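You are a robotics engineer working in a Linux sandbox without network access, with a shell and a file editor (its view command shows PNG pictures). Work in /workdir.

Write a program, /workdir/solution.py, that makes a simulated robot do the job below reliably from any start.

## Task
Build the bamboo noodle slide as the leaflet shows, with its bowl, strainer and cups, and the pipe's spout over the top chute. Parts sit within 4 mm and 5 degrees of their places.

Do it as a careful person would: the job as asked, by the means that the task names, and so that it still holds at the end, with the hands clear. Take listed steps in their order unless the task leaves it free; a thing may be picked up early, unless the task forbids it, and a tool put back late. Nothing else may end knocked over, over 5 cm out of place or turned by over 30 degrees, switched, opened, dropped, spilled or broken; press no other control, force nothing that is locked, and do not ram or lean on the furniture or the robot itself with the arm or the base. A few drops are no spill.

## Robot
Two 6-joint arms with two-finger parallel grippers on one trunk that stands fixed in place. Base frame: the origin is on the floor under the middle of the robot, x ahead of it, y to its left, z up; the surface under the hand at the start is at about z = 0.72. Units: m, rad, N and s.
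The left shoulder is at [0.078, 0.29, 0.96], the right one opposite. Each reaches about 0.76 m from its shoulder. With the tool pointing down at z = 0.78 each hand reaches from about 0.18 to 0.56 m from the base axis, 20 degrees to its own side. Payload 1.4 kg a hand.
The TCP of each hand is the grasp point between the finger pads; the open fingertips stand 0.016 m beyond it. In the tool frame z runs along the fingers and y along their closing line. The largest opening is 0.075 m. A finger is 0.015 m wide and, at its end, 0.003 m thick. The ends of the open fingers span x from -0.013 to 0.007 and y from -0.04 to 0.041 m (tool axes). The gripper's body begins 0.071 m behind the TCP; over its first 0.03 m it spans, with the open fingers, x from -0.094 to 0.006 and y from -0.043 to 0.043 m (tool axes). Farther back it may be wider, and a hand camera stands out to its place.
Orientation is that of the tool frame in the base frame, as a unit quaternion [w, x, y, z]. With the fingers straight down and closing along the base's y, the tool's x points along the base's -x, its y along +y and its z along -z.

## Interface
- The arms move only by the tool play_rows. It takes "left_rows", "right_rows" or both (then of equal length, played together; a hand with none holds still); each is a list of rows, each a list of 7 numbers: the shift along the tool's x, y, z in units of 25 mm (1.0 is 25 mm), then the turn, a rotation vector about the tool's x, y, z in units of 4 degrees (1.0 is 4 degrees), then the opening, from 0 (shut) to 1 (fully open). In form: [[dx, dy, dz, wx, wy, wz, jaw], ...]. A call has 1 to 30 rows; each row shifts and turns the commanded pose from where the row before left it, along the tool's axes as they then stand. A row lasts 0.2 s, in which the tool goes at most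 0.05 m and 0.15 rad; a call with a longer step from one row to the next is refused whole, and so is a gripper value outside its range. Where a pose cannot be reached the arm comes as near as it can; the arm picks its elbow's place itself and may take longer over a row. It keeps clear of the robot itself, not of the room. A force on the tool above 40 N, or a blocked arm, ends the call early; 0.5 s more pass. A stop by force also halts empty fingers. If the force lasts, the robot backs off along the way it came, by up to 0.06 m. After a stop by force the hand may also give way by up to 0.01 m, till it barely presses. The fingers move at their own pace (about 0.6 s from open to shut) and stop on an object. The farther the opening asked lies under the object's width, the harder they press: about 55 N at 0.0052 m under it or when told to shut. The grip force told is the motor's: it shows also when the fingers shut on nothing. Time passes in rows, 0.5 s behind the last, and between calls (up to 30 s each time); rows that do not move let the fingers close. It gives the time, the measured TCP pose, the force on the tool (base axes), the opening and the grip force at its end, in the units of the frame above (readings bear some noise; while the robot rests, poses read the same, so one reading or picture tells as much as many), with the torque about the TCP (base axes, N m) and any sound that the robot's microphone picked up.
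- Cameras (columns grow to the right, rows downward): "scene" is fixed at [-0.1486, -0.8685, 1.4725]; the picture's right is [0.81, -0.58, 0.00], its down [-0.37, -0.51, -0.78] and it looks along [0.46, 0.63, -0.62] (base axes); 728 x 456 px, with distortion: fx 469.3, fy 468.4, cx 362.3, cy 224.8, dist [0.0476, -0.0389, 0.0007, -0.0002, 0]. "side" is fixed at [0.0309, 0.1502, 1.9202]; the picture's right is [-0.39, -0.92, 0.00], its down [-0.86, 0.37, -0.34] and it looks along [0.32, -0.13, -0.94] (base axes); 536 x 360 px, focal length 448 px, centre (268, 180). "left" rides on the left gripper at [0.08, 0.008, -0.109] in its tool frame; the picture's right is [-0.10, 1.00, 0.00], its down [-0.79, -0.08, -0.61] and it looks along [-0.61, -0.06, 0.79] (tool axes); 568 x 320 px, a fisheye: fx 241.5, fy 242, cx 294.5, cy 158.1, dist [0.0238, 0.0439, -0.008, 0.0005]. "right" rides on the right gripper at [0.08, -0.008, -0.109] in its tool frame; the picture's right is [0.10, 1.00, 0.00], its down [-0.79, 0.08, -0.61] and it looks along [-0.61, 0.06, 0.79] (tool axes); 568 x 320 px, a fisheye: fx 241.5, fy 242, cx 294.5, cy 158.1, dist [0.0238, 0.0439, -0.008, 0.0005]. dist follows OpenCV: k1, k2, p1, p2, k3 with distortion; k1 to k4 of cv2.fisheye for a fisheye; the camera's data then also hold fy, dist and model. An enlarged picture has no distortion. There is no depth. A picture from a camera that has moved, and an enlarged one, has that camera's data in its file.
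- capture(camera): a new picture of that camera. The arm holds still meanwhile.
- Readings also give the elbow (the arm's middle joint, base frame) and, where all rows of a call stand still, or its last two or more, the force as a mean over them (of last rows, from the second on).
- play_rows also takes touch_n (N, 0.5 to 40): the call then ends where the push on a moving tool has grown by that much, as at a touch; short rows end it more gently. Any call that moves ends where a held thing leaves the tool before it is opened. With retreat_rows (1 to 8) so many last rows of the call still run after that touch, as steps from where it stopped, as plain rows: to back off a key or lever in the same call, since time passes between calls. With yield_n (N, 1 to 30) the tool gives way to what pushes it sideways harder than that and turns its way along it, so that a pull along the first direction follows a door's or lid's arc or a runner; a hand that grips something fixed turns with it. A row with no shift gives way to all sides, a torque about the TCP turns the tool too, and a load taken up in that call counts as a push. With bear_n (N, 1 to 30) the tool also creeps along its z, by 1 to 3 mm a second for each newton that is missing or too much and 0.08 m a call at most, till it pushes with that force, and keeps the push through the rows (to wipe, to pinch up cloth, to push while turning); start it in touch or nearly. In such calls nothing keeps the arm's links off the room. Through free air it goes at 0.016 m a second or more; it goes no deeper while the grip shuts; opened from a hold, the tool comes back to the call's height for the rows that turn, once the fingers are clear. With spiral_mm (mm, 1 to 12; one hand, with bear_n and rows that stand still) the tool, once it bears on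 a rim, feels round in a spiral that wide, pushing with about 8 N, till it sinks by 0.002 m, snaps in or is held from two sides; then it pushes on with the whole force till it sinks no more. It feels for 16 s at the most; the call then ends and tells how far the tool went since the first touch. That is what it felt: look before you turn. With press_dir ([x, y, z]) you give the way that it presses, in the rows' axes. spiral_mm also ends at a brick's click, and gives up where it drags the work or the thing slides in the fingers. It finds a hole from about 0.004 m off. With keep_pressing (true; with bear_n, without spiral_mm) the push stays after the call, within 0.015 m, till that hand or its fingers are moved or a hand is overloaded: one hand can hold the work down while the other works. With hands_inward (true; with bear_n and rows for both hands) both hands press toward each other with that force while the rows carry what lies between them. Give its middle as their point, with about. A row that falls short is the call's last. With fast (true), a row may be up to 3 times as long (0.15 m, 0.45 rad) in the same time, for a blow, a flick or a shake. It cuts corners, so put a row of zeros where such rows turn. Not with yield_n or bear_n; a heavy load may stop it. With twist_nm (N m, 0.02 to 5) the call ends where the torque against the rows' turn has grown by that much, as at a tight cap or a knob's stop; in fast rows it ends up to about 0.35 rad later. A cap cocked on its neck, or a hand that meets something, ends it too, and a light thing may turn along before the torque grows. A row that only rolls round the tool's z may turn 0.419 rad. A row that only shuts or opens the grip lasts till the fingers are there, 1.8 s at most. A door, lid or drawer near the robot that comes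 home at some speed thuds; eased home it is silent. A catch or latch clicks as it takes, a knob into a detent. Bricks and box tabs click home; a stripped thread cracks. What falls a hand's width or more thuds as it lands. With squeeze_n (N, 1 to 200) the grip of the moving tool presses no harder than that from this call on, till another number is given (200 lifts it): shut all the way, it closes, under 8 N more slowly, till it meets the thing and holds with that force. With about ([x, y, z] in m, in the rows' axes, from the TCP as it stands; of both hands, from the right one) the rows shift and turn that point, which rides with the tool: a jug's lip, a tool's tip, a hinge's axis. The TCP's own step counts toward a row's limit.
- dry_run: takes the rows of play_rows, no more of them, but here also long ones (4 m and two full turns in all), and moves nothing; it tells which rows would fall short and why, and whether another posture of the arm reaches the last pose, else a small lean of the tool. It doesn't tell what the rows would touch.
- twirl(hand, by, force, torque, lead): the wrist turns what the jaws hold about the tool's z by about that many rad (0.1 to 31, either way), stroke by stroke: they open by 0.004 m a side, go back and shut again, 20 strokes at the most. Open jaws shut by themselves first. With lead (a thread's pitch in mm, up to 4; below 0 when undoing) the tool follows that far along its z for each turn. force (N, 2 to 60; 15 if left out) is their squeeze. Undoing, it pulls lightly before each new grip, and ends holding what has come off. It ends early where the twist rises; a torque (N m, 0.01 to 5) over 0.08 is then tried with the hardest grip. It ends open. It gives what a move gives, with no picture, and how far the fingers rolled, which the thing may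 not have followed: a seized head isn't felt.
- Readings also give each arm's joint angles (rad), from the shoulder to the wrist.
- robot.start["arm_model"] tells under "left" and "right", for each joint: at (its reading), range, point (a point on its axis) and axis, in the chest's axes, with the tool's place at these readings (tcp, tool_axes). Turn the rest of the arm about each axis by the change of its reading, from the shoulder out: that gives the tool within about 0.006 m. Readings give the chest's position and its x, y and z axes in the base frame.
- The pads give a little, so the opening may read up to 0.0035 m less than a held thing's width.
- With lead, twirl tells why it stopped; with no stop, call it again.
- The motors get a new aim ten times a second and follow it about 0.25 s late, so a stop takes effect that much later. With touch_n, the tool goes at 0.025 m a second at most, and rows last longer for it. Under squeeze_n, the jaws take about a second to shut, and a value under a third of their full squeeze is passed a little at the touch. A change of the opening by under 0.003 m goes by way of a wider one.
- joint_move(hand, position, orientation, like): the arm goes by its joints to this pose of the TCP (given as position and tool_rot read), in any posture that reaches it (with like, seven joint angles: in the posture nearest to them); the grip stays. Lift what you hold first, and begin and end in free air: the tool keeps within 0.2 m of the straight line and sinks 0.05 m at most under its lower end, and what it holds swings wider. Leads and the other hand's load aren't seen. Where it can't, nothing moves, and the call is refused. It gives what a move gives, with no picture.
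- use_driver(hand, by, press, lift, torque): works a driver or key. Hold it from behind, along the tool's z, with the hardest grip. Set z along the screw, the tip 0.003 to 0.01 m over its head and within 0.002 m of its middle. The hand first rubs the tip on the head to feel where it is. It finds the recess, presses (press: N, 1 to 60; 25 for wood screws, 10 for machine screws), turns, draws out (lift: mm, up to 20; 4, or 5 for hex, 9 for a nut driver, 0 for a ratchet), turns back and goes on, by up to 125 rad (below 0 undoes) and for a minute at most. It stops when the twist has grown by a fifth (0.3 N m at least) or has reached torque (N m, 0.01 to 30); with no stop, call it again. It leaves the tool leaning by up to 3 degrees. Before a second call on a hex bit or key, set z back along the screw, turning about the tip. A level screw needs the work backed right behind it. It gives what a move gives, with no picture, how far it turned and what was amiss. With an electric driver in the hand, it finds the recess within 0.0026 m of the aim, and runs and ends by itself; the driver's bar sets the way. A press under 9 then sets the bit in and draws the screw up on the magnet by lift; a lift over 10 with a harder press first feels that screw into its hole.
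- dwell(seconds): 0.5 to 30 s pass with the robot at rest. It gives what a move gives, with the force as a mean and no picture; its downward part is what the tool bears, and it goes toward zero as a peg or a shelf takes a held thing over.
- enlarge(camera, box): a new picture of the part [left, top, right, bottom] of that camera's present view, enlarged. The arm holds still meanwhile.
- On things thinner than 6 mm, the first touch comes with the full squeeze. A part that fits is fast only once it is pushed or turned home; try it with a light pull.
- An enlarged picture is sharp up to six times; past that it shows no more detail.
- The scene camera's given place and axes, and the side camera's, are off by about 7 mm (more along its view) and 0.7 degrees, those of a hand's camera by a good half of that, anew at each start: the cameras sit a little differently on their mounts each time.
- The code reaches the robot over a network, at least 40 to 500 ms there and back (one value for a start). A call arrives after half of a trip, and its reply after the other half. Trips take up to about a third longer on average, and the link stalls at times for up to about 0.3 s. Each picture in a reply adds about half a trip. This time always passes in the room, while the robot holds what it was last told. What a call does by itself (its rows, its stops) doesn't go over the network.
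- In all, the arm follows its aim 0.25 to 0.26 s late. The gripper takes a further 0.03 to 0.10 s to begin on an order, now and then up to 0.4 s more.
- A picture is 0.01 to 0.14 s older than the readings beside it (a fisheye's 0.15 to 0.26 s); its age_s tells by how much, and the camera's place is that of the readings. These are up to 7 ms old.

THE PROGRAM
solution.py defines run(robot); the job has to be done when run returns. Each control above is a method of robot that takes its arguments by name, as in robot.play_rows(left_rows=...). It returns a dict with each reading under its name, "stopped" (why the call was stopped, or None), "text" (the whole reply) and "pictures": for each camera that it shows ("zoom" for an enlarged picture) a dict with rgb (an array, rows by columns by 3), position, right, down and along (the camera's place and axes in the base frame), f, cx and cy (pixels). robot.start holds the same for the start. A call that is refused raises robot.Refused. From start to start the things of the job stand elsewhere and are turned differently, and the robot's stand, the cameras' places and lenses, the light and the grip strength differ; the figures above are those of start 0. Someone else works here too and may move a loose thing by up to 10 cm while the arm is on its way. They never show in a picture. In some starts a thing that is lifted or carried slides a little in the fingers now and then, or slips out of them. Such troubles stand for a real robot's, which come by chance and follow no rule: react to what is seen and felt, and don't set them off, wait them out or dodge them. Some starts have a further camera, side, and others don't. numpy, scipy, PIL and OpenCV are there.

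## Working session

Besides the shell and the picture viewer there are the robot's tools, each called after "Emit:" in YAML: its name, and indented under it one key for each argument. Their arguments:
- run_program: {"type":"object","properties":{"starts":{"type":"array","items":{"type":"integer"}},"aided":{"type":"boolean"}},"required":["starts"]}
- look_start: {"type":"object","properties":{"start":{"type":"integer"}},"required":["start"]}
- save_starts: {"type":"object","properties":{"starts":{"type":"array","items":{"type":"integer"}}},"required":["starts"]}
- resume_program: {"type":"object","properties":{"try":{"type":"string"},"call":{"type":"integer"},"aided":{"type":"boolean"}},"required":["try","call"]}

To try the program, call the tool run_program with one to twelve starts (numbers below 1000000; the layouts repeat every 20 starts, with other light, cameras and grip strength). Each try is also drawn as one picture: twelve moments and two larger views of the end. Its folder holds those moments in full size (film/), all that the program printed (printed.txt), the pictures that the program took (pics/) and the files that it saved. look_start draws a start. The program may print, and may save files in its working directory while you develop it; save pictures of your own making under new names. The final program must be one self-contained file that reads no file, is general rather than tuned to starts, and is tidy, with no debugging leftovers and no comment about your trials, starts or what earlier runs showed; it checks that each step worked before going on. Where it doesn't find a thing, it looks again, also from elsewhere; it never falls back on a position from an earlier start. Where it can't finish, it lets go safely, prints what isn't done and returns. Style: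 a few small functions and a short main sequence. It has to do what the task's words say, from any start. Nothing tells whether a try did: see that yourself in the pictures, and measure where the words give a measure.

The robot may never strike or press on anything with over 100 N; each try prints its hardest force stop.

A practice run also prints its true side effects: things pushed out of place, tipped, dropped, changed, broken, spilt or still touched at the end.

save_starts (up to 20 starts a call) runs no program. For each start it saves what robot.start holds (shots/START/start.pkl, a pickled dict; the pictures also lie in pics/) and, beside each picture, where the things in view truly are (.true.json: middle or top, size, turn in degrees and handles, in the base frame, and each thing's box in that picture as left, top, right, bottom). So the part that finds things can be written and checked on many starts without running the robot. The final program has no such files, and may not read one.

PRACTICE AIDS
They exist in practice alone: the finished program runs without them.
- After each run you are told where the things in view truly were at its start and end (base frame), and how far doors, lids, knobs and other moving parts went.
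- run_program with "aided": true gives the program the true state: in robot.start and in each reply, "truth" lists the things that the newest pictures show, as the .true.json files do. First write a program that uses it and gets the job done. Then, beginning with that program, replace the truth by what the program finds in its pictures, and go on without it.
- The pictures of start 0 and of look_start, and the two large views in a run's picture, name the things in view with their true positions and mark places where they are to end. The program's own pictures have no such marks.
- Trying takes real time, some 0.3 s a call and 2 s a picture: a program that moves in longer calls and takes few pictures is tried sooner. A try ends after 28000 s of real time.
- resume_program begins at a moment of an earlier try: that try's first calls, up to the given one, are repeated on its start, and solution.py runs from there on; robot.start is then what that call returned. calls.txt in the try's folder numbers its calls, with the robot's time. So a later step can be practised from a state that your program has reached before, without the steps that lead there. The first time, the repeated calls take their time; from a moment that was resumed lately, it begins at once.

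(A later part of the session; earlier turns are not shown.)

```bash
cd /workdir; cat src/p4_view.py src/p5_belief.py src/p6_arm.py
```

```text
# ---------------------------------------------------------------- pictures

TONES = np.array([[1, -1, 0], [0.5, 0.5, -1], [0.2, 0.2, 0.2]], np.float32)
Solid = collections.namedtuple("Solid", "mesh pose")


def tones(rgb):
    """Two hues and a brightness whose differences depend on neither exposure nor colour cast."""
    return np.log(np.asarray(rgb, np.float32) + 12) @ TONES.T


def camera_frame(picture):
    T = shift(*picture["position"])
    T[:3, :3] = Rotation.from_matrix(np.array([picture[k] for k in ("right", "down", "along")]).T).as_matrix()
    return T


def blurred(image, sigma):
    return cv2.GaussianBlur(np.asarray(image, np.float32), (0, 0), sigma)


def sample(image, pixels):
    flat = np.asarray(pixels, np.float32).reshape(len(pixels), -1, 2)
    found = cv2.remap(image, flat, None, cv2.INTER_LINEAR, borderMode=cv2.BORDER_REPLICATE)
    return found.reshape(pixels.shape[:-1] + found.shape[2:])


class View:
    """A picture, the frame of its camera, and the limbs of the robot that may hide things in it."""

    def __init__(self, picture, pose, blockers=()):
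        self.picture, self.pose, self.blockers = picture, pose, list(blockers)
        self.size = np.array(picture["rgb"].shape[1::-1])
        self.focal = np.array([picture["f"], picture.get("fy", picture["f"])])
        self.middle = np.array([picture["cx"], picture["cy"]])
        self.fisheye = picture.get("model") == "fisheye"
        self.rgb = blurred(picture["rgb"], 0.7)

    def pixels(self, P):
        """Pixels of points given in the camera's frame."""
        k = np.asarray(self.picture.get("dist", np.zeros(5)))
        if self.fisheye:
            r = np.maximum(np.hypot(P[..., :1], P[..., 1:2]), 1e-9)
            angle = np.minimum(np.arctan2(r, P[..., 2:]), 1.7)
            p = P[..., :2] / r * angle * np.polyval([*k[3::-1], 1], angle ** 2)
        else:
            p = P[..., :2] / np.maximum(P[..., 2:], 1e-3)
            if np.any(k):
                r2 = np.minimum(p[..., :1] ** 2 + p[..., 1:] ** 2, 1.2)
                p = p * (np.polyval([k[4], k[1], k[0], 1], r2) + 2 * (p @ k[[3, 2]])[..., None]) + r2 * k[[3, 2]]
        return p * self.focal + self.middle

    def project(self, points):
        return self.pixels(apply(inv(self.pose), points))

    def shows(self, pixels, border=3):
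        inside = ((pixels >= border) & (pixels < self.size - 1 - border)).all(-1)
        return inside & (norm((pixels - self.middle) / self.focal, axis=-1) < 1.1) if self.fisheye else inside


class Sketch:
    """What a view should show of some solids, face by face."""

    def __init__(self, view, solids):
        self.view, self.solids = view, [Solid(s.mesh, s.pose) for s in [*solids, *view.blockers]]
        self.frames = [inv(view.pose) @ s.pose for s in self.solids]
        meshes = [s.mesh for s in self.solids]
        quads = np.concatenate([apply(T, m.quads) for T, m in zip(self.frames, meshes)])
        self.normal = np.concatenate([m.normal @ T[:3, :3].T for T, m in zip(self.frames, meshes)])
        light = 0.8 + 0.2 * self.normal @ view.pose[2, :3]
        self.colour = np.vstack([np.concatenate([m.colour for m in meshes]) * light[:, None], GREY])
        self.owner = np.r_[np.repeat(np.arange(len(meshes)), [len(m.quads) for m in meshes]), -1]
        centre, corners = quads.mean(1), view.pixels(quads)
        self.offset = (centre * self.normal).sum(1)
        self.front = self.offset < 0
        shown = np.flatnonzero(self.front & (quads[..., 2] > 0.015).all(1)
                               & (corners.max(1) > 0).all(1) & (corners.min(1) < view.size).all(1))
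        self.flat = np.r_[np.concatenate([m.flat for m in meshes]), True]
        depth = norm(centre, axis=1) + 10 * self.flat[:-1]
        corners = np.round(np.clip(corners, -3e4, 3e4) * 8).astype(np.int32)
        self.faces = np.full(view.size[::-1], -1, np.int32)
        for face in shown[np.argsort(-depth[shown])]:
            cv2.fillConvexPoly(self.faces, corners[face], int(face), 8, 3)

    def face_at(self, pixels):
        u, v = np.moveaxis(np.clip(np.round(pixels), 0, self.view.size - 1).astype(int), -1, 0)
        return self.faces[v, u]

    def clear_to(self, seen, face):
        """Whether these faces leave those points (in the camera's frame) in sight."""
        behind = self.offset[face] - (self.normal[face] * seen).sum(-1)
        return (face < 0) | (behind < 0.0015 + 2.2 * norm(seen, axis=-1) / self.view.focal[0])

    def edges(self, index, most=300):
        """Points on a solid's visible edges, the edges' normals in the picture, and the step in tone across."""
        view, mesh, T = self.view, self.solids[index].mesh, self.frames[index]
        a, b = self.front[self.owner[:-1] == index][mesh.sides].T
        ends = mesh.edges[(a != b) | (a & mesh.marked)]
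        ends = ends[(apply(T, ends)[..., 2] > 0.015).all(1)]
        along = np.diff(view.pixels(apply(T, ends)), axis=1)[:, 0]
        lengths = np.minimum(norm(along, axis=1), 300)
        marks = np.arange(1.5, lengths.sum() - 1, 3)
        k = np.searchsorted(np.cumsum(lengths), marks)
        points = ends[k, 1] + ((np.cumsum(lengths)[k] - marks) / lengths[k])[:, None] * (ends[k, 0] - ends[k, 1])
        seen, normals = apply(T, points), unit(along[k]) @ [[0, 1], [-1, 0]]
        pixels = view.pixels(seen)
        before, on, after = faces = np.array([self.face_at(pixels + d * normals) for d in (-1.6, 0, 1.6)])
        step = tones(self.colour[after]) - tones(self.colour[before])
        good = np.flatnonzero(view.shows(pixels) & ((self.owner[before] == index) | (self.owner[after] == index))
                              & self.clear_to(seen, faces).all(0) & (norm(step, axis=1) > 0.06))
        good = good[np.linspace(0, len(good) - 1, min(most, len(good))).astype(int)]
        return points[good], normals[good], step[good]


def likeness(found, expected):
    """How well steps in tone match the expected ones: 0 to 1."""
    size = norm(expected, axis=-1)
    along = np.maximum((found * expected).sum(-1) / size, 0)
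    return along ** 3 / (((found * found).sum(-1) + 1e-6) * (along + 0.3 * size + 0.02))


def match_edges(view, pixels, normals, steps, reach):
    """The offset of the best matching edge near each point, and how well it matches."""
    stride = max(0.5, reach / 12)
    offsets = np.arange(-np.ceil(reach / stride) - 1, np.ceil(reach / stride) + 2) * stride
    line = pixels[:, None] + offsets[:, None] * normals[:, None]
    ahead, behind = (sample(view.rgb, line + s * max(1.3, stride) * normals[:, None]) for s in (1, -1))
    like = likeness(tones(ahead) - tones(behind), steps[:, None])
    sharp = np.where(like > 0.02, norm(ahead - behind, axis=-1), 0)
    before, here, after = sharp[:, :-2], sharp[:, 1:-1], sharp[:, 2:]
    merit = like[:, 1:-1] * ((here >= before) & (here > after))
    best = np.arange(len(merit)), (merit * np.exp(-(offsets[1:-1] / reach) ** 2)).argmax(1)
    fine = 0.5 * (before - after)[best] / np.minimum((before + after - 2 * here)[best], -1e-9)
    return offsets[1:-1][best[1]] + np.clip(fine, -0.5, 0.5) * stride, merit[best]


class Outline:
    """A solid's edges in one view, to be laid on the picture's by a small change of the solid's frame T."""

    def __init__(self, view, T, spread, points, normals, steps):
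        self.view, self.T, self.spread = view, T, spread
        self.points, self.normals, self.steps = points, normals, steps
        self.per_mm = view.focal[0] / norm(T[:3, 3]) / 1000

    def pixels(self, change, every=1):
        return self.view.pixels(apply(self.T @ frame(change), self.points[::every]))

    def slopes(self, change):
        pixels = self.pixels(change + np.eye(7, 6, -1) * 1e-5)
        return pixels[0], (pixels[1:] - pixels[0]) / 1e-5

    def slide(self):
        """Tries all likely shifts across the picture. Gives the best change, and how far edges may still be off."""
        slopes = self.slopes(np.zeros(6))[1]
        moves = slopes.mean(1)
        scatter = moves.T @ self.spread @ moves + 0.5 * np.eye(2)
        gain = self.spread @ moves @ inv(scatter)
        stride = max(1.3, 0.3 * np.sqrt(np.linalg.eigvalsh(scatter)[1]))
        grid = np.mgrid[-12:13, -12:13].reshape(2, -1).T * stride
        odds = (grid @ inv(scatter) * grid).sum(1)
        changes, every = grid[odds < 13] @ gain.T, len(self.points) // 120 + 1
        image, pixels = tones(blurred(self.view.rgb, 0.5 * stride)), self.pixels(changes, every)
        across = stride * self.normals[::every]
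        like = likeness(sample(image, pixels + across) - sample(image, pixels - across), self.steps[::every])
        slopes = (slopes * self.normals).sum(-1)
        left = (slopes * ((self.spread - gain @ moves.T @ self.spread) @ slopes)).sum(0).mean()
        return changes[(like.mean(1) * (1 - odds[odds < 13] / 90)).argmax()], min(2 * np.sqrt(left) + stride, 24)

    def fit(self):
        """Gives the share of edges found, the frame's change, and the picture's evidence as normal equations."""
        change, reach = self.slide()
        last = max(1.6, 0.8 * self.per_mm)
        for reach in np.geomspace(max(reach, 1.5 * last), last, 5 + int(reach > 3 * last) * 2):
            pixels, slopes = self.slopes(change)
            slopes = (slopes * self.normals).sum(-1)
            offsets, merit = match_edges(self.view, pixels, self.normals, self.steps, reach)
            offsets, trust = offsets + change @ slopes, np.minimum(merit / 0.4, 1) ** 2
            trust = trust * min(1, 40 / (trust.sum() + 1e-9)) / (0.5 + 0.2 * self.per_mm) ** 2
            for _ in range(4):
                weighted = slopes * trust / (1 + (3 * (offsets - change @ slopes) / reach) ** 2)
                H, h = weighted @ slopes.T, weighted @ offsets
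                change = np.linalg.solve(np.eye(6) + self.spread @ H, self.spread @ h)
        found = np.mean(np.minimum(merit / 0.25, 1) * (np.abs(offsets - change @ slopes) < 0.6 * last))
        soften = inv(np.eye(6) + H @ self.model_error())
        return found, change, soften @ H, soften @ h

    def model_error(self):
        """What no number of edge points can beat, since the model is a little off."""
        share, ray = 0.0003 / norm(self.points.std(0)), inv(self.T)[:3, 3]
        return block_diag(0.00015 ** 2 * np.eye(3) + np.outer(ray, ray) * share ** 2, (0.6 * share) ** 2 * np.eye(3))


# ---------------------------------------------------------------- what is known, and how well

def spread_of(across, up, tilt, yaw):
    """Standard deviations of a frame, from mm and degrees."""
    return np.r_[np.array([across, across, up]) / 1000, np.radians([tilt, tilt, yaw])]


class Belief:
    """One Kalman filter over all that is unsure: the arms' errors, the cameras and the things."""

    def __init__(self):
        self.x, self.P = np.zeros(0), np.zeros((0, 0))

    def add(self, spread):
        self.x, self.P = np.r_[self.x, np.zeros(6)], block_diag(self.P, np.diag(np.square(spread)))
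        return slice(len(self.x) - 6, len(self.x))

    def loosen(self, slot, spread, keep=1.0):
        self.x[slot] *= keep
        self.P[slot] *= keep
        self.P[:, slot] *= keep
        self.P[slot, slot] += np.diag(np.square(spread))

    def between(self, a, b, point=np.zeros(3)):
        """The frame of b, moved to one of its points, as seen from a; and its slopes by the state."""
        states = self.x + np.eye(len(self.x) + 1, len(self.x), -1) * 1e-5
        T = inv(a.at(states)) @ b.at(states) @ shift(*point)
        return T[0], unframe(inv(T[0]) @ T[1:]).T / 1e-5

    def absorb(self, J, H, h):
        gain = self.P @ J.T @ inv(np.eye(6) + H @ J @ self.P @ J.T)
        self.x = self.x + gain @ h
        self.P = self.P - gain @ H @ J @ self.P
        self.P = (self.P + self.P.T) / 2


class Thing:
    """A camera or a part, whose frame is estimated: at rest in the room, or riding on a carrier (an arm's tool or the base)."""

    def __init__(self, belief, kind, pose=None, spread=None, carrier=None):
        self.belief, self.kind, self.mesh = belief, kind, MESHES.get(kind)
        self.slot, self.lost, self.anchor, self.carrier = belief.add(np.zeros(6)), pose is None, None, None
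        if pose is not None:
            self.put(pose, spread, carrier)

    def put(self, pose, spread, carrier=None):
        """The spread is about the tool's point if an arm carries the thing, and else about the thing's own origin."""
        local = inv(carrier.pose) @ pose if carrier else pose
        self.carrier, self.anchor = carrier, np.eye(4) if isinstance(carrier, Arm) else shift(*local[:3, 3])
        self.offset = inv(self.anchor) @ local
        self.belief.loosen(self.slot, spread, keep=0)

    def loosen(self, spread):
        self.belief.loosen(self.slot, spread)

    def at(self, x):
        local = self.anchor @ frame(x[..., self.slot]) @ self.offset
        return self.carrier.at(x) @ local if self.carrier else local

    @property
    def pose(self):
        return self.at(self.belief.x)


# ---------------------------------------------------------------- the arms

ROW_UNITS = np.repeat([0.025, np.radians(4)], 3)
FULL_GAP = 0.075
# A joint moves once its command leads it by about this much.
FRICTION = np.array([6.5, 22, 14, 14, 11.5, 12]) / 1000
# Its link then trails the reading by about this much, give or take some play.
BACKLASH = np.array([3, 1.5, 0.7, 1, 1.3, 2]) / 1000
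PLAY = np.array([1.5, 1.5, 2, 4, 3.5, 6]) / 1000
# A joint sticks unless it moves this far.
RUN_UP = np.array([13, 14, 14, 14, 26, 15]) / 1000


class Setback(Exception):
    """A step did not work out; it may be tried again."""


def row_lengths(hand, path):
    """How much of the longest allowed row each step of a path of joint angles takes."""
    frames = forward(hand, path)
    steps = unframe(inv(frames[:-1]) @ frames[1:])
    return np.maximum(norm(steps[:, :3], axis=1) / 0.05, norm(steps[:, 3:], axis=1) / 0.15)


def along(path, lengths, marks):
    ends = np.r_[0, np.cumsum(lengths + 1e-9)]
    return np.stack([np.interp(marks, ends, joint) for joint in np.transpose(path)], -1)


class Arm:
    """Moves an arm by where its links truly are, which the filter learns from the pictures."""

    def __init__(self, robot, belief, hand):
        self.robot, self.belief, self.hand, self.held, self.origin = robot, belief, hand, None, None
        self.offsets, self.play = belief.add([0.015, 0.025, 0.025, 0.045, 0.035, 0.035]), belief.add(PLAY)
        self.backlash, self.stand = belief.add(0.2 * BACKLASH + 0.001), belief.add(spread_of(10, 6, 0.6, 0.6))
        self.shoulder, self.opening = shift(0.06, 0.3 * SIDE[hand], 0.96), FULL_GAP
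        self.sense, self.flank, self.ran, self.bias, self.doubt = np.zeros((5, 6))
        self.friction, self.reading = FRICTION, np.delete(robot.start[hand + "_joint angles"], 2)
        self.read(robot.start)
        self.command = inverse(hand, self.told)
        self.mount = inv(self.told) @ camera_frame(robot.start["pictures"][hand])

    def read(self, reply):
        self.gap, self.force = reply[self.hand + "_finger_gap"], np.array(reply[self.hand + "_contact_force"])
        self.told = shift(*reply[self.hand + "_position"])
        self.told[:3, :3] = Rotation.from_quat(np.roll(reply[self.hand + "_tool_rot"], -1)).as_matrix()
        self.moved_to(np.delete(reply[self.hand + "_joint angles"], 2))

    def moved_to(self, reading):
        self.flank, self.reading = np.clip(self.flank + (reading - self.reading) / 0.003, -1, 1), reading

    def seen_from(self, camera):
        """Reads the joints off the place told for the hand's camera. Those that last ran freely show what lead they need."""
        reading = inverse(self.hand, camera @ inv(self.mount))
        if np.isfinite(reading).all():
            self.moved_to(reading)
            gain = self.ran * self.doubt / (self.doubt + 0.003 ** 2)
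            lesson = gain * np.clip(self.command - reading - self.bias - self.sense * self.friction, -0.03, 0.03)
            self.friction = np.clip(self.friction + 0.2 * self.sense * lesson, 0.6 * FRICTION, 2 * FRICTION)
            self.bias, self.doubt, self.ran = self.bias + 0.8 * lesson, self.doubt * (1 - gain), np.zeros(6)

    def error(self, x, flank):
        """What a link's true angle has beyond its reading."""
        return x[..., self.offsets] + x[..., self.play] - (BACKLASH + x[..., self.backlash]) * flank

    def joints(self, x=None):
        return self.reading + self.error(self.belief.x if x is None else x, self.flank)

    def base(self, x=None):
        return self.shoulder @ frame((self.belief.x if x is None else x)[..., self.stand]) @ inv(self.shoulder)

    def at(self, x):
        return self.base(x) @ forward(self.hand, self.joints(x))

    @property
    def pose(self):
        return self.at(self.belief.x)

    @property
    def mesh(self):
        return hand_mesh(round(self.gap * 2000) / 2)

    def limbs(self):
        frames = self.base() @ np.array(links(self.hand, self.joints()))
        return [Solid(mesh, frames[link]) for link, mesh in LIMB_MESHES]

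    def solve(self, poses):
        return inverse(self.hand, inv(self.base()) @ poses)

    def slack(self, q):
        """How far true joint angles keep from the joints' ends, and from a stretched elbow."""
        q = q - self.belief.x[self.offsets]
        room = (np.minimum(q - JOINT_LOW, JOINT_HIGH - q) - [0, 0, 0.35, 0, 0.3, 0]) * [1, 1, 0.5, 1, 1, 1]
        return np.nan_to_num(room.min(-1), nan=-1)

    def send(self, commands):
        """Plays commanded joint angles, one set a row, in more rows where a step is too long."""
        path = [self.command]
        for command in np.clip(commands, JOINT_LOW + 0.005, JOINT_HIGH - 0.005):
            pieces = int(row_lengths(self.hand, [path[-1], command])[0] / 0.93) + 1
            path += list(np.linspace(path[-1], command, pieces + 1)[1:])
        frames = forward(self.hand, path)
        rows = np.c_[unframe(inv(frames[:-1]) @ frames[1:]) / ROW_UNITS, np.full(len(path) - 1, self.opening / FULL_GAP)]
        keep = np.exp(-np.ptp(path, axis=0).max() / 0.3) * 0.95
        self.belief.loosen(self.play, PLAY * np.sqrt(1 - keep ** 2), keep)
        self.bias, self.doubt = self.bias * (0.6 + 0.42 * keep), 0.007 ** 2 + (self.doubt - 0.007 ** 2) * keep
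        self.ran = np.zeros(6)
        for first in range(0, len(rows), 30):
            reply = self.robot.play_rows(**{self.hand + "_rows": rows[first:first + 30].tolist()})
            self.command = path[min(first + 30, len(rows))]
            self.read(reply)
            trouble = reply["stopped"] or next((key for key in reply if "out of reach" in key), None)
            if trouble:
                self.sense = np.zeros(6)
                self.reset(self.reading)
                raise Setback(f"the {self.hand} arm was stopped: {trouble}")

    def reset(self, command):
        """Tells the arm a command outright: rows only add to it, so it drifts, and after a stop it is unknown."""
        self.command, T = command, forward(self.hand, command)
        quaternion = np.roll(Rotation.from_matrix(T[:3, :3]).as_quat(), 1)
        with contextlib.suppress(self.robot.Refused):
            self.read(self.robot.joint_move(hand=self.hand, position=T[:3, 3].tolist(), orientation=quaternion.tolist(),
                                            like=np.insert(command, 2, 0).tolist()))

    def follow(self, path, free=False):
        """Takes the links through these true angles, one set a row, leading each joint by its friction."""
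        commands, run = [], np.zeros(6)
        for before, after in zip([self.joints(), *path], path):
            self.sense = np.clip(self.sense + (after - before) / 0.0015, -1, 1)
            run = run * (run * self.sense > 0) + after - before
            commands.append(after - self.error(self.belief.x, self.sense) + self.bias + self.sense * self.friction)
        self.send(commands)
        self.flank, self.ran = np.where(np.abs(run) > 0.012, np.sign(run), self.flank), (np.abs(run) > 0.012) * free

    def travel(self, corners, pace=0.8):
        """Goes through some sets of joint angles, starting and ending gently."""
        corners = [self.joints(), *corners]
        path = np.concatenate([np.linspace(a, b, 16) for a, b in zip(corners, corners[1:])])
        lengths = np.maximum(row_lengths(self.hand, path), np.abs(np.diff(path, axis=0)).max(1) / 0.15)
        speeds = np.arange(1, 200)
        speeds = next(v for v in (np.minimum(np.minimum(speeds[:n], speeds[:n][::-1] - 0.6) / 4, 1) * pace for n in speeds)
                      if v.sum() >= lengths.sum())
        self.follow(along(path, lengths, np.r_[np.cumsum(speeds) / speeds.sum(), 1] * lengths.sum()))

    def reach(self, poses):
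        path = self.solve(poses)
        if self.slack(path).min() < min(-0.03, self.slack(self.joints()) - 0.02):
            raise Setback(f"the {self.hand} arm does not reach there")
        return path

    def straight(self, goal, step):
        """Joint angles along the straight way to a pose, in rows no longer than step that end gently."""
        way = unframe(inv(self.pose) @ goal)
        rows = int(max(norm(way[:3]), 0.15 * norm(way[3:])) / step) + 1
        return self.reach(self.pose @ frame(np.r_[np.arange(1, rows), rows - 0.4, rows - 0.1, rows][:, None] / rows * way))

    def glide(self, goal, step=0.006):
        self.follow(self.straight(goal, step))

    def run_up(self, goal, side):
        """Comes to rest at a pose nearby in free air, from that side and with all joints running."""
        end, start = self.reach(np.array([goal, shift(*0.01 * side) @ goal]))
        way = np.where((start < end) & [0, 1, 1, 1, 0, 0], -1, 1) * np.maximum(np.abs(start - end), RUN_UP)
        first = self.straight(self.base() @ forward(self.hand, end + way), 0.012)
        self.follow([*first, *(end + np.outer([0.8, 0.6, 0.42, 0.26, 0.13, 0.04, 0, 0], way))], free=True)

    def grip(self, opening):
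        self.opening = float(np.clip(opening, 0, FULL_GAP))
        self.send([self.command])
```

```bash
cd /workdir; cat src/p7_bench.py src/p8_route.py src/p9_find.py src/pa_survey.py
```

```text
# ---------------------------------------------------------------- looking

KIT = ("base", "chute", "chute", "chute", "strainer", "yellow", "yellow", "blue", "blue", "holder", "leaflet",
       "pipe", "bowl", "red", "red", "cup", "cup")
# A thing is found where a view shows that share of its edges; it is gone where the views show less than the second.
FOUND, GONE = 0.35, 0.27


class Bench:
    """The robot, its cameras and the things before it."""

    def __init__(self, robot):
        self.robot, self.belief, self.dice = robot, Belief(), np.random.default_rng(0)
        self.arms = {hand: Arm(robot, self.belief, hand) for hand in SIDE}
        self.things = [Thing(self.belief, kind) for kind in KIT]
        self.base, self.cameras, self.table, self.safe = self.things[0], {}, None, None
        self.fixed = [name for name in robot.start["pictures"] if name not in SIDE]
        for name, picture in robot.start["pictures"].items():
            arm = self.arms.get(name)
            pose = arm.pose @ inv(arm.told) @ camera_frame(picture) if arm else camera_frame(picture)
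            self.cameras[name] = Thing(self.belief, name, pose, spread_of(3, 3, 0.4, 0.4) if arm else spread_of(9, 9, 0.6, 0.6), arm)

    def known(self, kind=None):
        return [thing for thing in self.things if not thing.lost and kind in (None, thing.kind)]

    def landmarks(self):
        """The base and the posts in it."""
        return [self.base, *(thing for thing in self.known() if thing.kind in LENGTHS and thing.carrier is self.base)]

    def view(self, name, picture=None):
        """A camera's picture with the robot as it stands now; without a picture, just its field of view."""
        limbs = [solid for arm in self.arms.values() for solid in (Solid(arm.mesh, arm.pose), *arm.limbs())]
        return View(picture or self.robot.start["pictures"][name], self.cameras[name].pose, limbs)

    def picture(self, name, points=None):
        """A new view, enlarged round some points if these are given."""
        picture = None
        if points is not None:
            field = self.view(name)
            pixels = np.clip(field.project(points), 0, field.size)
            middle, half = (pixels.max(0) + pixels.min(0)) / 2, np.maximum(np.ptp(pixels, axis=0) / 2, field.size / 14)
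            box = np.clip([middle - half, middle + half], 0, field.size)
            with contextlib.suppress(self.robot.Refused):
                picture = self.robot.enlarge(camera=name, box=box.ravel().tolist())["pictures"]["zoom"]
        picture = picture or self.robot.capture(camera=name)["pictures"][name]
        if name in self.arms:
            self.arms[name].seen_from(camera_frame(picture))
        return self.view(name, picture)

    def sketch(self, view, things):
        return Sketch(view, [*things, *(thing for thing in self.known() if thing not in things)])

    def fit(self, name, sketch, index, thing):
        """The share of a thing's edges that a view shows (NaN if out of sight), and what the filter can learn from them."""
        points, normals, steps = sketch.edges(index)
        if len(points) < 25:
            return np.nan, None
        T, J = self.belief.between(self.cameras[name], thing, points.mean(0))
        share, _, H, h = Outline(sketch.view, T, J @ self.belief.P @ J.T, points - points.mean(0), normals, steps).fit()
        return share, (J, H, h)

    def learn(self, name, view, things):
        """Fits things (or a hand) in a view and learns from those found. Gives the share of edges found for each in sight."""
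        sketch, shares = self.sketch(view, things), {}
        for index, thing in enumerate(things):
            share, lesson = self.fit(name, sketch, index, thing)
            if lesson:
                shares[thing] = share
            if share > FOUND:
                self.belief.absorb(*lesson)
        view.pose = self.cameras[name].pose
        return shares


# ---------------------------------------------------------------- keeping clear

PARKED = np.array([0.0, -0.3, 1.65, 1.3, 1.35, -0.5])
ABOVE_ALL = TABLE + 0.26


def balls_of(arm, q, opening, load=None):
    """Centres and radii of balls that fill an arm at these true joint angles, with its load (points in the tool's frame)."""
    frames, base = links(arm.hand, q), arm.base()
    groups = [*LIMB_BALLS, (5, hand_balls(round(opening * 1000)))]
    if load is not None:
        groups.append((5, np.c_[load, np.full(len(load), 0.002)]))
    centres = [apply(base @ frames[link], balls[:, :3]) for link, balls in groups]
    return np.concatenate(centres, -2), np.concatenate([balls[:, 3] for _, balls in groups])


def cloud_of(solids, spacing=0.004):
    return np.concatenate([np.full((1, 3), 9.0), *(apply(solid.pose, solid.mesh.cloud(spacing)) for solid in solids)])


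def tree_of(points):
    return cKDTree(points, leafsize=48, balanced_tree=False, compact_nodes=False)


class Room:
    """All that an arm has to keep clear of, when the other arm is parked."""

    def __init__(self, bench, without=(), floor=TABLE):
        self.bench, self.floor = bench, floor
        self.things = tree_of(cloud_of(thing for thing in bench.known() if thing not in without and not isinstance(thing.carrier, Arm)))
        self.others = {hand: tree_of(balls_of(other, PARKED, FULL_GAP)[0])
                       for hand, other in zip(bench.arms, reversed(bench.arms.values()))}
        self.wall = 0.5 if bench.base.lost else bench.base.pose[1, 3] + 0.64

    def free(self, points):
        """The distance to the nearest thing, to the robot's slab and to the wall, up to 8 cm."""
        slab = norm(np.maximum(np.maximum(SLAB[0] - points, points - SLAB[1]), 0), axis=-1) - 0.006
        near = self.things.query(points, distance_upper_bound=0.08)[0]
        return np.minimum(np.minimum(near, 0.08), np.minimum(slab, self.wall - points[..., 1]))

    def gaps(self, arm, centres, radii):
        """The room round each ball of an arm: to anything, and to the floor that it is to stay over."""
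        other = self.others[arm.hand].query(centres, distance_upper_bound=0.15)[0] - 0.06
        floor = np.where(norm(centres - arm.shoulder[:3, 3], axis=-1) > 0.25, self.floor, TABLE)
        return np.minimum(np.minimum(self.free(centres), other), centres[..., 2] - TABLE) - radii, centres[..., 2] - floor - radii

    def clearance(self, arm, q, opening, load=None):
        return np.stack(self.gaps(arm, *balls_of(arm, q, opening, load)), -1).min(-2)

    def comfort(self, arm, q, opening):
        """The least share that any part of the arm has of the room it should have: the more, the farther from the fingertips."""
        centres, radii = balls_of(arm, q, opening)
        tool = (arm.base() @ forward(arm.hand, q))[..., None, :3, 3]
        return (self.gaps(arm, centres, radii)[0] / np.minimum(0.004 + 0.12 * norm(centres - tool, axis=-1), 0.03)).min(-1)


def detours(bench, start, goal):
    """Ways from one set of joint angles to another: straight, over the top, then by chance."""
    back = np.array([0, -1.0, 0, 0, 0, 0])
    yield [goal]
    for a, b in sorted(itertools.product((0, 0.12, 0.3, 0.55), repeat=2), key=sum)[1:]:
        yield [start + a * back, goal + b * back, goal]
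    for count in range(150):
        shares = bench.dice.uniform((0, 0.55), (0.45, 1))[:, None]
        corners = start + shares * (goal - start) + bench.dice.normal(0, 0.08 + count / 500, (2, 6))
        yield [*(corners + bench.dice.uniform(0, 0.5) * back), goal]


def travel(bench, arm, goal, floor=TABLE):
    """Takes an arm to some true joint angles by a way that keeps it and its load clear of everything."""
    room, start, opening = Room(bench, floor=floor), arm.joints(), max(arm.gap, arm.opening)
    load = apply(inv(arm.pose) @ arm.held.pose, arm.held.mesh.cloud(0.012)) if arm.held else None
    ends = room.clearance(arm, np.array([start, goal]), opening, load)
    least, best = min(0.04, *arm.slack(np.array([start, goal]))) - 0.001, (-np.inf, None)
    for corners in detours(bench, start, goal):
        if arm.slack(np.array(corners)).min() < least:
            continue
        path = np.concatenate([np.linspace(a, b, 12) for a, b in zip([start, *corners], corners)])
        lengths = row_lengths(arm.hand, path)
        marks = np.linspace([0], [lengths.sum()], int(lengths.sum() / 0.3) + 2)
        need = np.minimum(np.minimum(ends[0] - 0.004 + 0.006 * marks, ends[1] - 0.004 + 0.006 * marks[::-1]), 0.03)
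        best = max(best, ((room.clearance(arm, along(path, lengths, marks[:, 0]), opening, load) - need).min(), corners),
                   key=lambda option: option[0])
        if best[0] >= 0:
            break
    if best[0] < -0.008:
        raise Setback(f"the {arm.hand} arm has no free way")
    arm.travel(best[1], 0.6 if arm.held else 0.8)


def park(bench, arm, floor=TABLE):
    if np.abs(arm.joints() - PARKED).max() > 0.15:
        travel(bench, arm, PARKED, floor)


# ---------------------------------------------------------------- finding things

TABLE_SPAN = (0.15, -0.82), (0.84, 0.68)
UPRIGHT = np.eye(4)
ROUGH = spread_of(4, 1, 0.4, 3)


def resting_ways(kind):
    """The ways a thing may rest on a level surface, the usual one first."""
    lying = [shift(-LENGTHS[kind] / 2000, 0, 0.012) @ turn(1, np.pi / 2)] if kind in LENGTHS else []
    if kind == "pipe":
        lying = [lying[0] @ turn(2, side * np.radians(83)) for side in (1, -1)]
    return [UPRIGHT, *lying]


@functools.cache
def template(kind, way, bearing, elevation):
    """Points on and beside a thing's edges, and their tones against the table's, from one direction."""
    solid = Solid(MESHES[kind], resting_ways(kind)[way])
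    middle = apply(solid.pose, solid.mesh.centre).mean(0)
    pose = shift(*middle) @ turn(2, bearing) @ turn(1, -np.pi / 2 - elevation) @ shift(z=-0.7)
    half = int(norm(apply(solid.pose, solid.mesh.centre) - middle, axis=1).max() / 0.0012) + 16
    view = View({"rgb": np.zeros((2 * half, 2 * half, 3)), "f": 560, "cx": half, "cy": half}, pose)
    sketch, dice = Sketch(view, [solid]), np.random.default_rng(0)
    points = apply(solid.pose, dice.choice(sketch.edges(0)[0], 160)) + dice.normal(0, 0.004, (160, 2)) @ pose[:3, :2].T
    return points, sample(tones(blurred(sketch.colour[sketch.faces], 2)), view.project(points)) - tones(GREY)


def table_grid(step, span=TABLE_SPAN):
    (x0, y0), (x1, y1) = span
    cells = np.mgrid[x0:x1:step, y0:y1:step].reshape(2, -1).T
    return np.c_[cells, np.full(len(cells), TABLE)]


class Scan:
    """A view made ready for searching: its tones against the table's, where neither the robot nor a known thing is."""

    def __init__(self, view, known=(), on_decks=False):
        self.view, sketch = view, Sketch(view, known)
        hidden = (sketch.faces >= 0) & ~(sketch.flat[sketch.faces] & on_decks)
        hidden = cv2.dilate(hidden.astype(np.uint8), np.ones((3, 3)))
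        cells = table_grid(0.02, ((0.28, -0.6), (0.7, 0.5)))
        pixels = view.project(cells)
        shown = view.shows(pixels) & (sample(hidden, pixels) == 0)
        shown = shown if shown.sum() > 10 else np.ones(len(cells), bool)
        distance = np.percentile(norm(cells[shown] - view.pose[:3, 3], axis=1), 25)
        image = tones(blurred(view.picture["rgb"], max(0.6, 0.002 * view.focal[0] / distance)))
        table = sample(image, pixels[shown])
        image -= np.median(table[table[:, 2] >= np.median(table[:, 2])], 0)
        usable = view.shows(np.stack(np.indices(hidden.shape)[::-1], -1)) & (hidden == 0)
        self.image = np.dstack([image, usable]).astype(np.float32)

    def match(self, kind, way, poses, count):
        """How much of the thing would show at each pose, and how alike the picture is there (at most 1)."""
        eye = apply(inv(poses), self.view.pose[None, :3, 3])[:, 0]
        bins = np.round([np.arctan2(eye[:, 1], eye[:, 0]) * 8 / np.pi % 16, np.arcsin(unit(eye)[:, 2]) * 12 / np.pi])
        if kind in ROUND and way == 0:
            poses, bins[0] = poses @ turn(2, np.arctan2(eye[:, 1], eye[:, 0])), 0
        keys, frames = (bins[0] % 16 * 8 + np.clip(bins[1], 1, 6)).astype(int), inv(self.view.pose) @ poses
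        near = self.view.shows(self.view.pixels(frames[:, :3, 3]), -20)
        shown, alike = np.zeros((2, len(poses)))
        for key in np.unique(keys[near]):
            points, expected = (a[:count] for a in template(kind, way, key // 8 * np.pi / 8, key % 8 * np.pi / 12))
            batch = np.flatnonzero(near & (keys == key))
            for k in np.array_split(batch, len(batch) // 20000 + 1):
                found = sample(self.image, self.view.pixels(apply(frames[k], points).astype(np.float32)))
                weight, a, b = found[..., 3:], expected + 0 * found[..., :3], found[..., :3]
                for tone in a, b:
                    tone -= (tone * weight).sum(1, keepdims=True) / (weight.sum(1, keepdims=True) + 1e-6) * [0.4, 0.4, 0.9]
                shown[k] = weight.mean((1, 2))
                alike[k] = 2 * (weight * a * b).sum((1, 2)) / ((weight * (a * a + b * b)).sum((1, 2)) + 1e-6)
        return shown ** 3, alike


def resemblance(scans, kind, way, poses, count=160):
    shown, alike = np.stack([scan.match(kind, way, poses, count) for scan in scans], 1)
    return (shown * alike).sum(0) / (shown.sum(0) + 0.3)


def grounded(bench, poses):
    """Sets frames down on the table, or on the base or the holder where one is under them."""
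    poses = poses.copy()
    poses[:, 2, 3] = TABLE
    for thing in bench.known():
        if thing.kind in DECKS:
            length, width, height = np.divide(DECKS[thing.kind], 1000)
            on = (np.abs(apply(inv(thing.pose), poses[:, :3, 3])[:, :2]) < (length / 2, width / 2)).all(1)
            poses[on, 2, 3] += height
    return poses


def table_top(scans):
    """The area in which the views show mostly the table's plain tone."""
    cells = table_grid(0.02)
    found = np.array([sample(scan.image, scan.view.project(cells)) for scan in scans])
    seen, plain = found[..., 3].sum(0), (found[..., 3] * (norm(found[..., :2], axis=-1) < 0.13)).sum(0)
    area = ((seen > 0.9) & (plain > 0.7 * seen)).reshape(len(np.unique(cells[:, 0])), -1)
    return Delaunay(cells[binary_dilation(binary_opening(area, np.ones((3, 3)))).ravel(), :2])


def candidates(bench, scans, kind, way=0, span=TABLE_SPAN):
    """The likeliest places of a thing that rests in this way, as (resemblance, pose)."""
    slim = way == 0 and kind in (*ROUND, "pipe")
    step = 0.006 if slim else 0.014 if kind in ("base", "leaflet") else 0.009
    cells = table_grid(step, span)
    poses = grounded(bench, shift(*(cells[bench.table.find_simplex(cells[:, :2]) >= 0] if bench.table else cells).T))
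    if slim and kind in LENGTHS and not bench.known("holder"):
        poses = np.r_[poses, shift(z=DECKS["holder"][2] / 1000) @ poses]
    if kind == "leaflet":
        behind = (np.abs(poses[:, :2, 3] - bench.base.pose[:2, 3] - (0.25, 0)) < (0.11, 0.3)).all(1)
        poses = (poses[behind, None] @ turn(2, np.radians(np.arange(-115, -64, 5)))).reshape(-1, 4, 4)
    elif not slim:
        middles = poses[:, :3, 3] + [0, 0, 0.04 if kind == "chute" else 0.012]
        found = np.array([sample(scan.image, scan.view.project(middles)) for scan in scans])
        coloured = (found[..., 3] * (norm(found[..., :2], axis=-1) > 0.1)).sum(0) > 0.55 * found[..., 3].sum(0)
        poses = (poses[coloured, None] @ turn(2, np.arange(40) * np.pi / 20)).reshape(-1, 4, 4)
    for count, keep in (max(16, 600000 // (len(poses) + 5000)), len(poses) // 25 + 200), (120, 300):
        poses = poses[np.argsort(-resemblance(scans, kind, way, poses, count))[:keep]]
    results = []
    while len(poses) and len(results) < 5:
        results.append(polished(bench, scans, kind, way, poses[0], step))
        turned = 0 if slim else norm(poses[:, :3, 0] - poses[0, :3, 0], axis=1)
        poses = poses[norm(poses[:, :3, 3] - poses[0, :3, 3], axis=1) + 0.02 * turned > 0.03]
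    return sorted(results, key=lambda result: -result[0])


def polished(bench, scans, kind, way, pose, step):
    """The best resemblance and pose near a rough one."""
    for size in 0.6, 0.35, 0.2:
        poses = pose @ frame(np.r_[[np.zeros(6)], bench.dice.normal(0, size, (60, 6)) * [step, step, 0, 0, 0, 0.12]])
        scores = resemblance(scans, kind, way, poses)
        pose = poses[scores.argmax()]
    return scores.max(), pose @ resting_ways(kind)[way]


def evidence(views, solid, others):
    """The share of a solid's edges that the views show where it is thought to be; NaN if it is in none of them."""
    found, seen, spread = 0, 0, np.diag(spread_of(3, 3, 1, 3) ** 2)
    for view in views:
        if view.shows(view.project(apply(solid.pose, solid.mesh.cloud(0.03)))).any():
            points, normals, steps = Sketch(view, [solid, *others]).edges(0)
            if len(points) >= 14:
                T = inv(view.pose) @ solid.pose @ shift(*points.mean(0))
                found += len(points) * Outline(view, T, spread, points - points.mean(0), normals, steps).fit()[0]
                seen += len(points)
    return found / seen if seen else np.nan


def with_spout_found(bench, views, pose):
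    """The pipe's frame, turned to where its spout shows best."""
    poses = pose @ turn(2, np.arange(30) * np.pi / 15)
    views = [*views, *(bench.picture(name, apply(poses, MESHES["spout"].centre).reshape(-1, 3)) for name in bench.fixed)]
    return poses[np.nan_to_num([evidence(views, Solid(MESHES["spout"], pose), bench.known()) for pose in poses]).argmax()]


def seek(bench, views, thing):
    """Looks for a lost thing: first standing on the table, then lying, then on the base or the holder."""
    least = (0.2, 0.2) if thing.kind == "leaflet" else (0.33, FOUND)
    for on_decks in False, True:
        scans = [Scan(view, bench.known(), on_decks) for view in views]
        for way in range(len(resting_ways(thing.kind))):
            for score, pose in candidates(bench, scans, thing.kind, way):
                if score > least[0] and evidence(views, Solid(thing.mesh, pose), bench.known()) > least[1]:
                    thing.put(with_spout_found(bench, views, pose) if (thing.kind, way) == ("pipe", 0) else pose, ROUGH)
                    thing.lost = False
                    return


# ---------------------------------------------------------------- taking stock

def viewpoint(bench, arm, points, worth, floor, taken=()):
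    """Joint angles from which the hand's camera shows the most of some points, unlike those already taken."""
    q = bench.dice.uniform((-0.9, -0.5, 0.7, -0.1, 0.9, -1.9), (1.3, 1.1, 2.2, 0.9, 2.25, 1.9), (2500, 6))
    q[:, 3] = np.pi - q[:, 1:4].sum(1)
    q = q[arm.slack(q) > 0.08]
    field = bench.view(arm.hand)
    field.blockers = [Solid(arm.mesh, arm.pose), arm.limbs()[-1]]
    sketch, cameras = Sketch(field, []), arm.base() @ forward(arm.hand, q) @ inv(arm.pose) @ field.pose
    seen = apply(inv(cameras), points)
    pixels = field.pixels(seen)
    shown = (field.shows(pixels, 20) & (sketch.face_at(pixels) < 0)) * np.minimum(0.3 / norm(seen, axis=-1), 1)
    score = shown @ worth / worth.sum()
    for other in taken:
        score *= np.minimum(norm((q - other) * [1.5, 1.5, 1.5, 1, 1, 0.5], axis=1), 1.2)
    order = np.argsort(-score)[:400]
    order = order[Room(bench, floor=floor).clearance(arm, q[order], arm.gap).min(1) > 0.03]
    if not len(order):
        raise Setback(f"the {arm.hand} arm has no free place to look from")
    return q[order[0]], shown[order[0]]


def find_base(bench, name, view):
    """Looks for the base in one camera's view."""
    for _, pose in candidates(bench, [Scan(view)], "base", span=((0.25, -0.45), (0.78, 0.35))):
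        bench.base.put(pose, spread_of(25, 0, 0, 4))
        if bench.learn(name, view, [bench.base]).get(bench.base, 0) > FOUND:
            bench.base.lost = False
            return


def glance(bench):
    """A view from each camera, fitted to the base, which is sought first if it is not where it was."""
    views = {name: bench.picture(name) for name in (*bench.fixed, *bench.arms)}
    for hand, arm in bench.arms.items():
        bench.learn(hand, views[hand], [arm])
    bench.base.lost = bench.base.lost or evidence(views.values(), bench.base, bench.known()[1:]) < GONE
    for name, view in views.items():
        if bench.base.lost:
            find_base(bench, name, view)
    for name, view in views.items():
        bench.learn(name, view, bench.known("base"))
    return list(views.values())


def survey(bench):
    """Shows the table to each hand's camera from a few places, which also tells the arms' errors."""
    views, cells = [], table_grid(0.05, ((0.2, -0.7), (0.72, 0.56)))
    points = np.r_[cells, cloud_of(bench.known("base"), 0.06)]
    worth = np.r_[np.ones(len(cells)), np.full(len(points) - len(cells), 0.8)]
    for hand, arm in bench.arms.items():
        taken = [PARKED]
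        for _ in range(4):
            q, shown = viewpoint(bench, arm, points, worth, ABOVE_ALL, taken)
            travel(bench, arm, q, ABOVE_ALL)
            views.append(bench.picture(hand))
            if bench.base.lost:
                find_base(bench, hand, views[-1])
            else:
                bench.learn(hand, views[-1], [bench.base])
            taken.append(q)
            worth[:len(cells)] *= 1 - 0.9 * shown[:len(cells)]
        park(bench, arm, ABOVE_ALL)
    return views


def take_stock(bench):
    """Makes sure of where everything is. What is missing is sought from here, then with the arms parked, then from all round."""
    for effort in range(2 if bench.table is None else 0, 4):
        for arm in bench.arms.values() if effort else ():
            park(bench, arm, ABOVE_ALL)
        views = glance(bench)
        if effort > 1:
            views += survey(bench)
        if bench.base.lost:
            continue
        bench.table = bench.table or table_top([Scan(view) for view in views])
        for thing in bench.things:
            if thing.anchor is not None and thing.kind not in ("base", "leaflet"):
                share = evidence(views, thing, [other for other in bench.known() if other is not thing])
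                thing.lost = thing.lost if np.isnan(share) else share < (FOUND if thing.lost else GONE)
        for thing in bench.things:
            if thing.lost:
                seek(bench, views, thing)
        points = cloud_of(bench.known(), 0.015)
        bench.safe = bench.safe or Delaunay(points[points[:, 2] < TABLE + 0.008, :2])
        if not any(thing.lost for thing in bench.things if thing.kind in WIDTHS or effort == 2):
            return
    if bench.base.lost:
        raise Setback("the base is not in sight")
```

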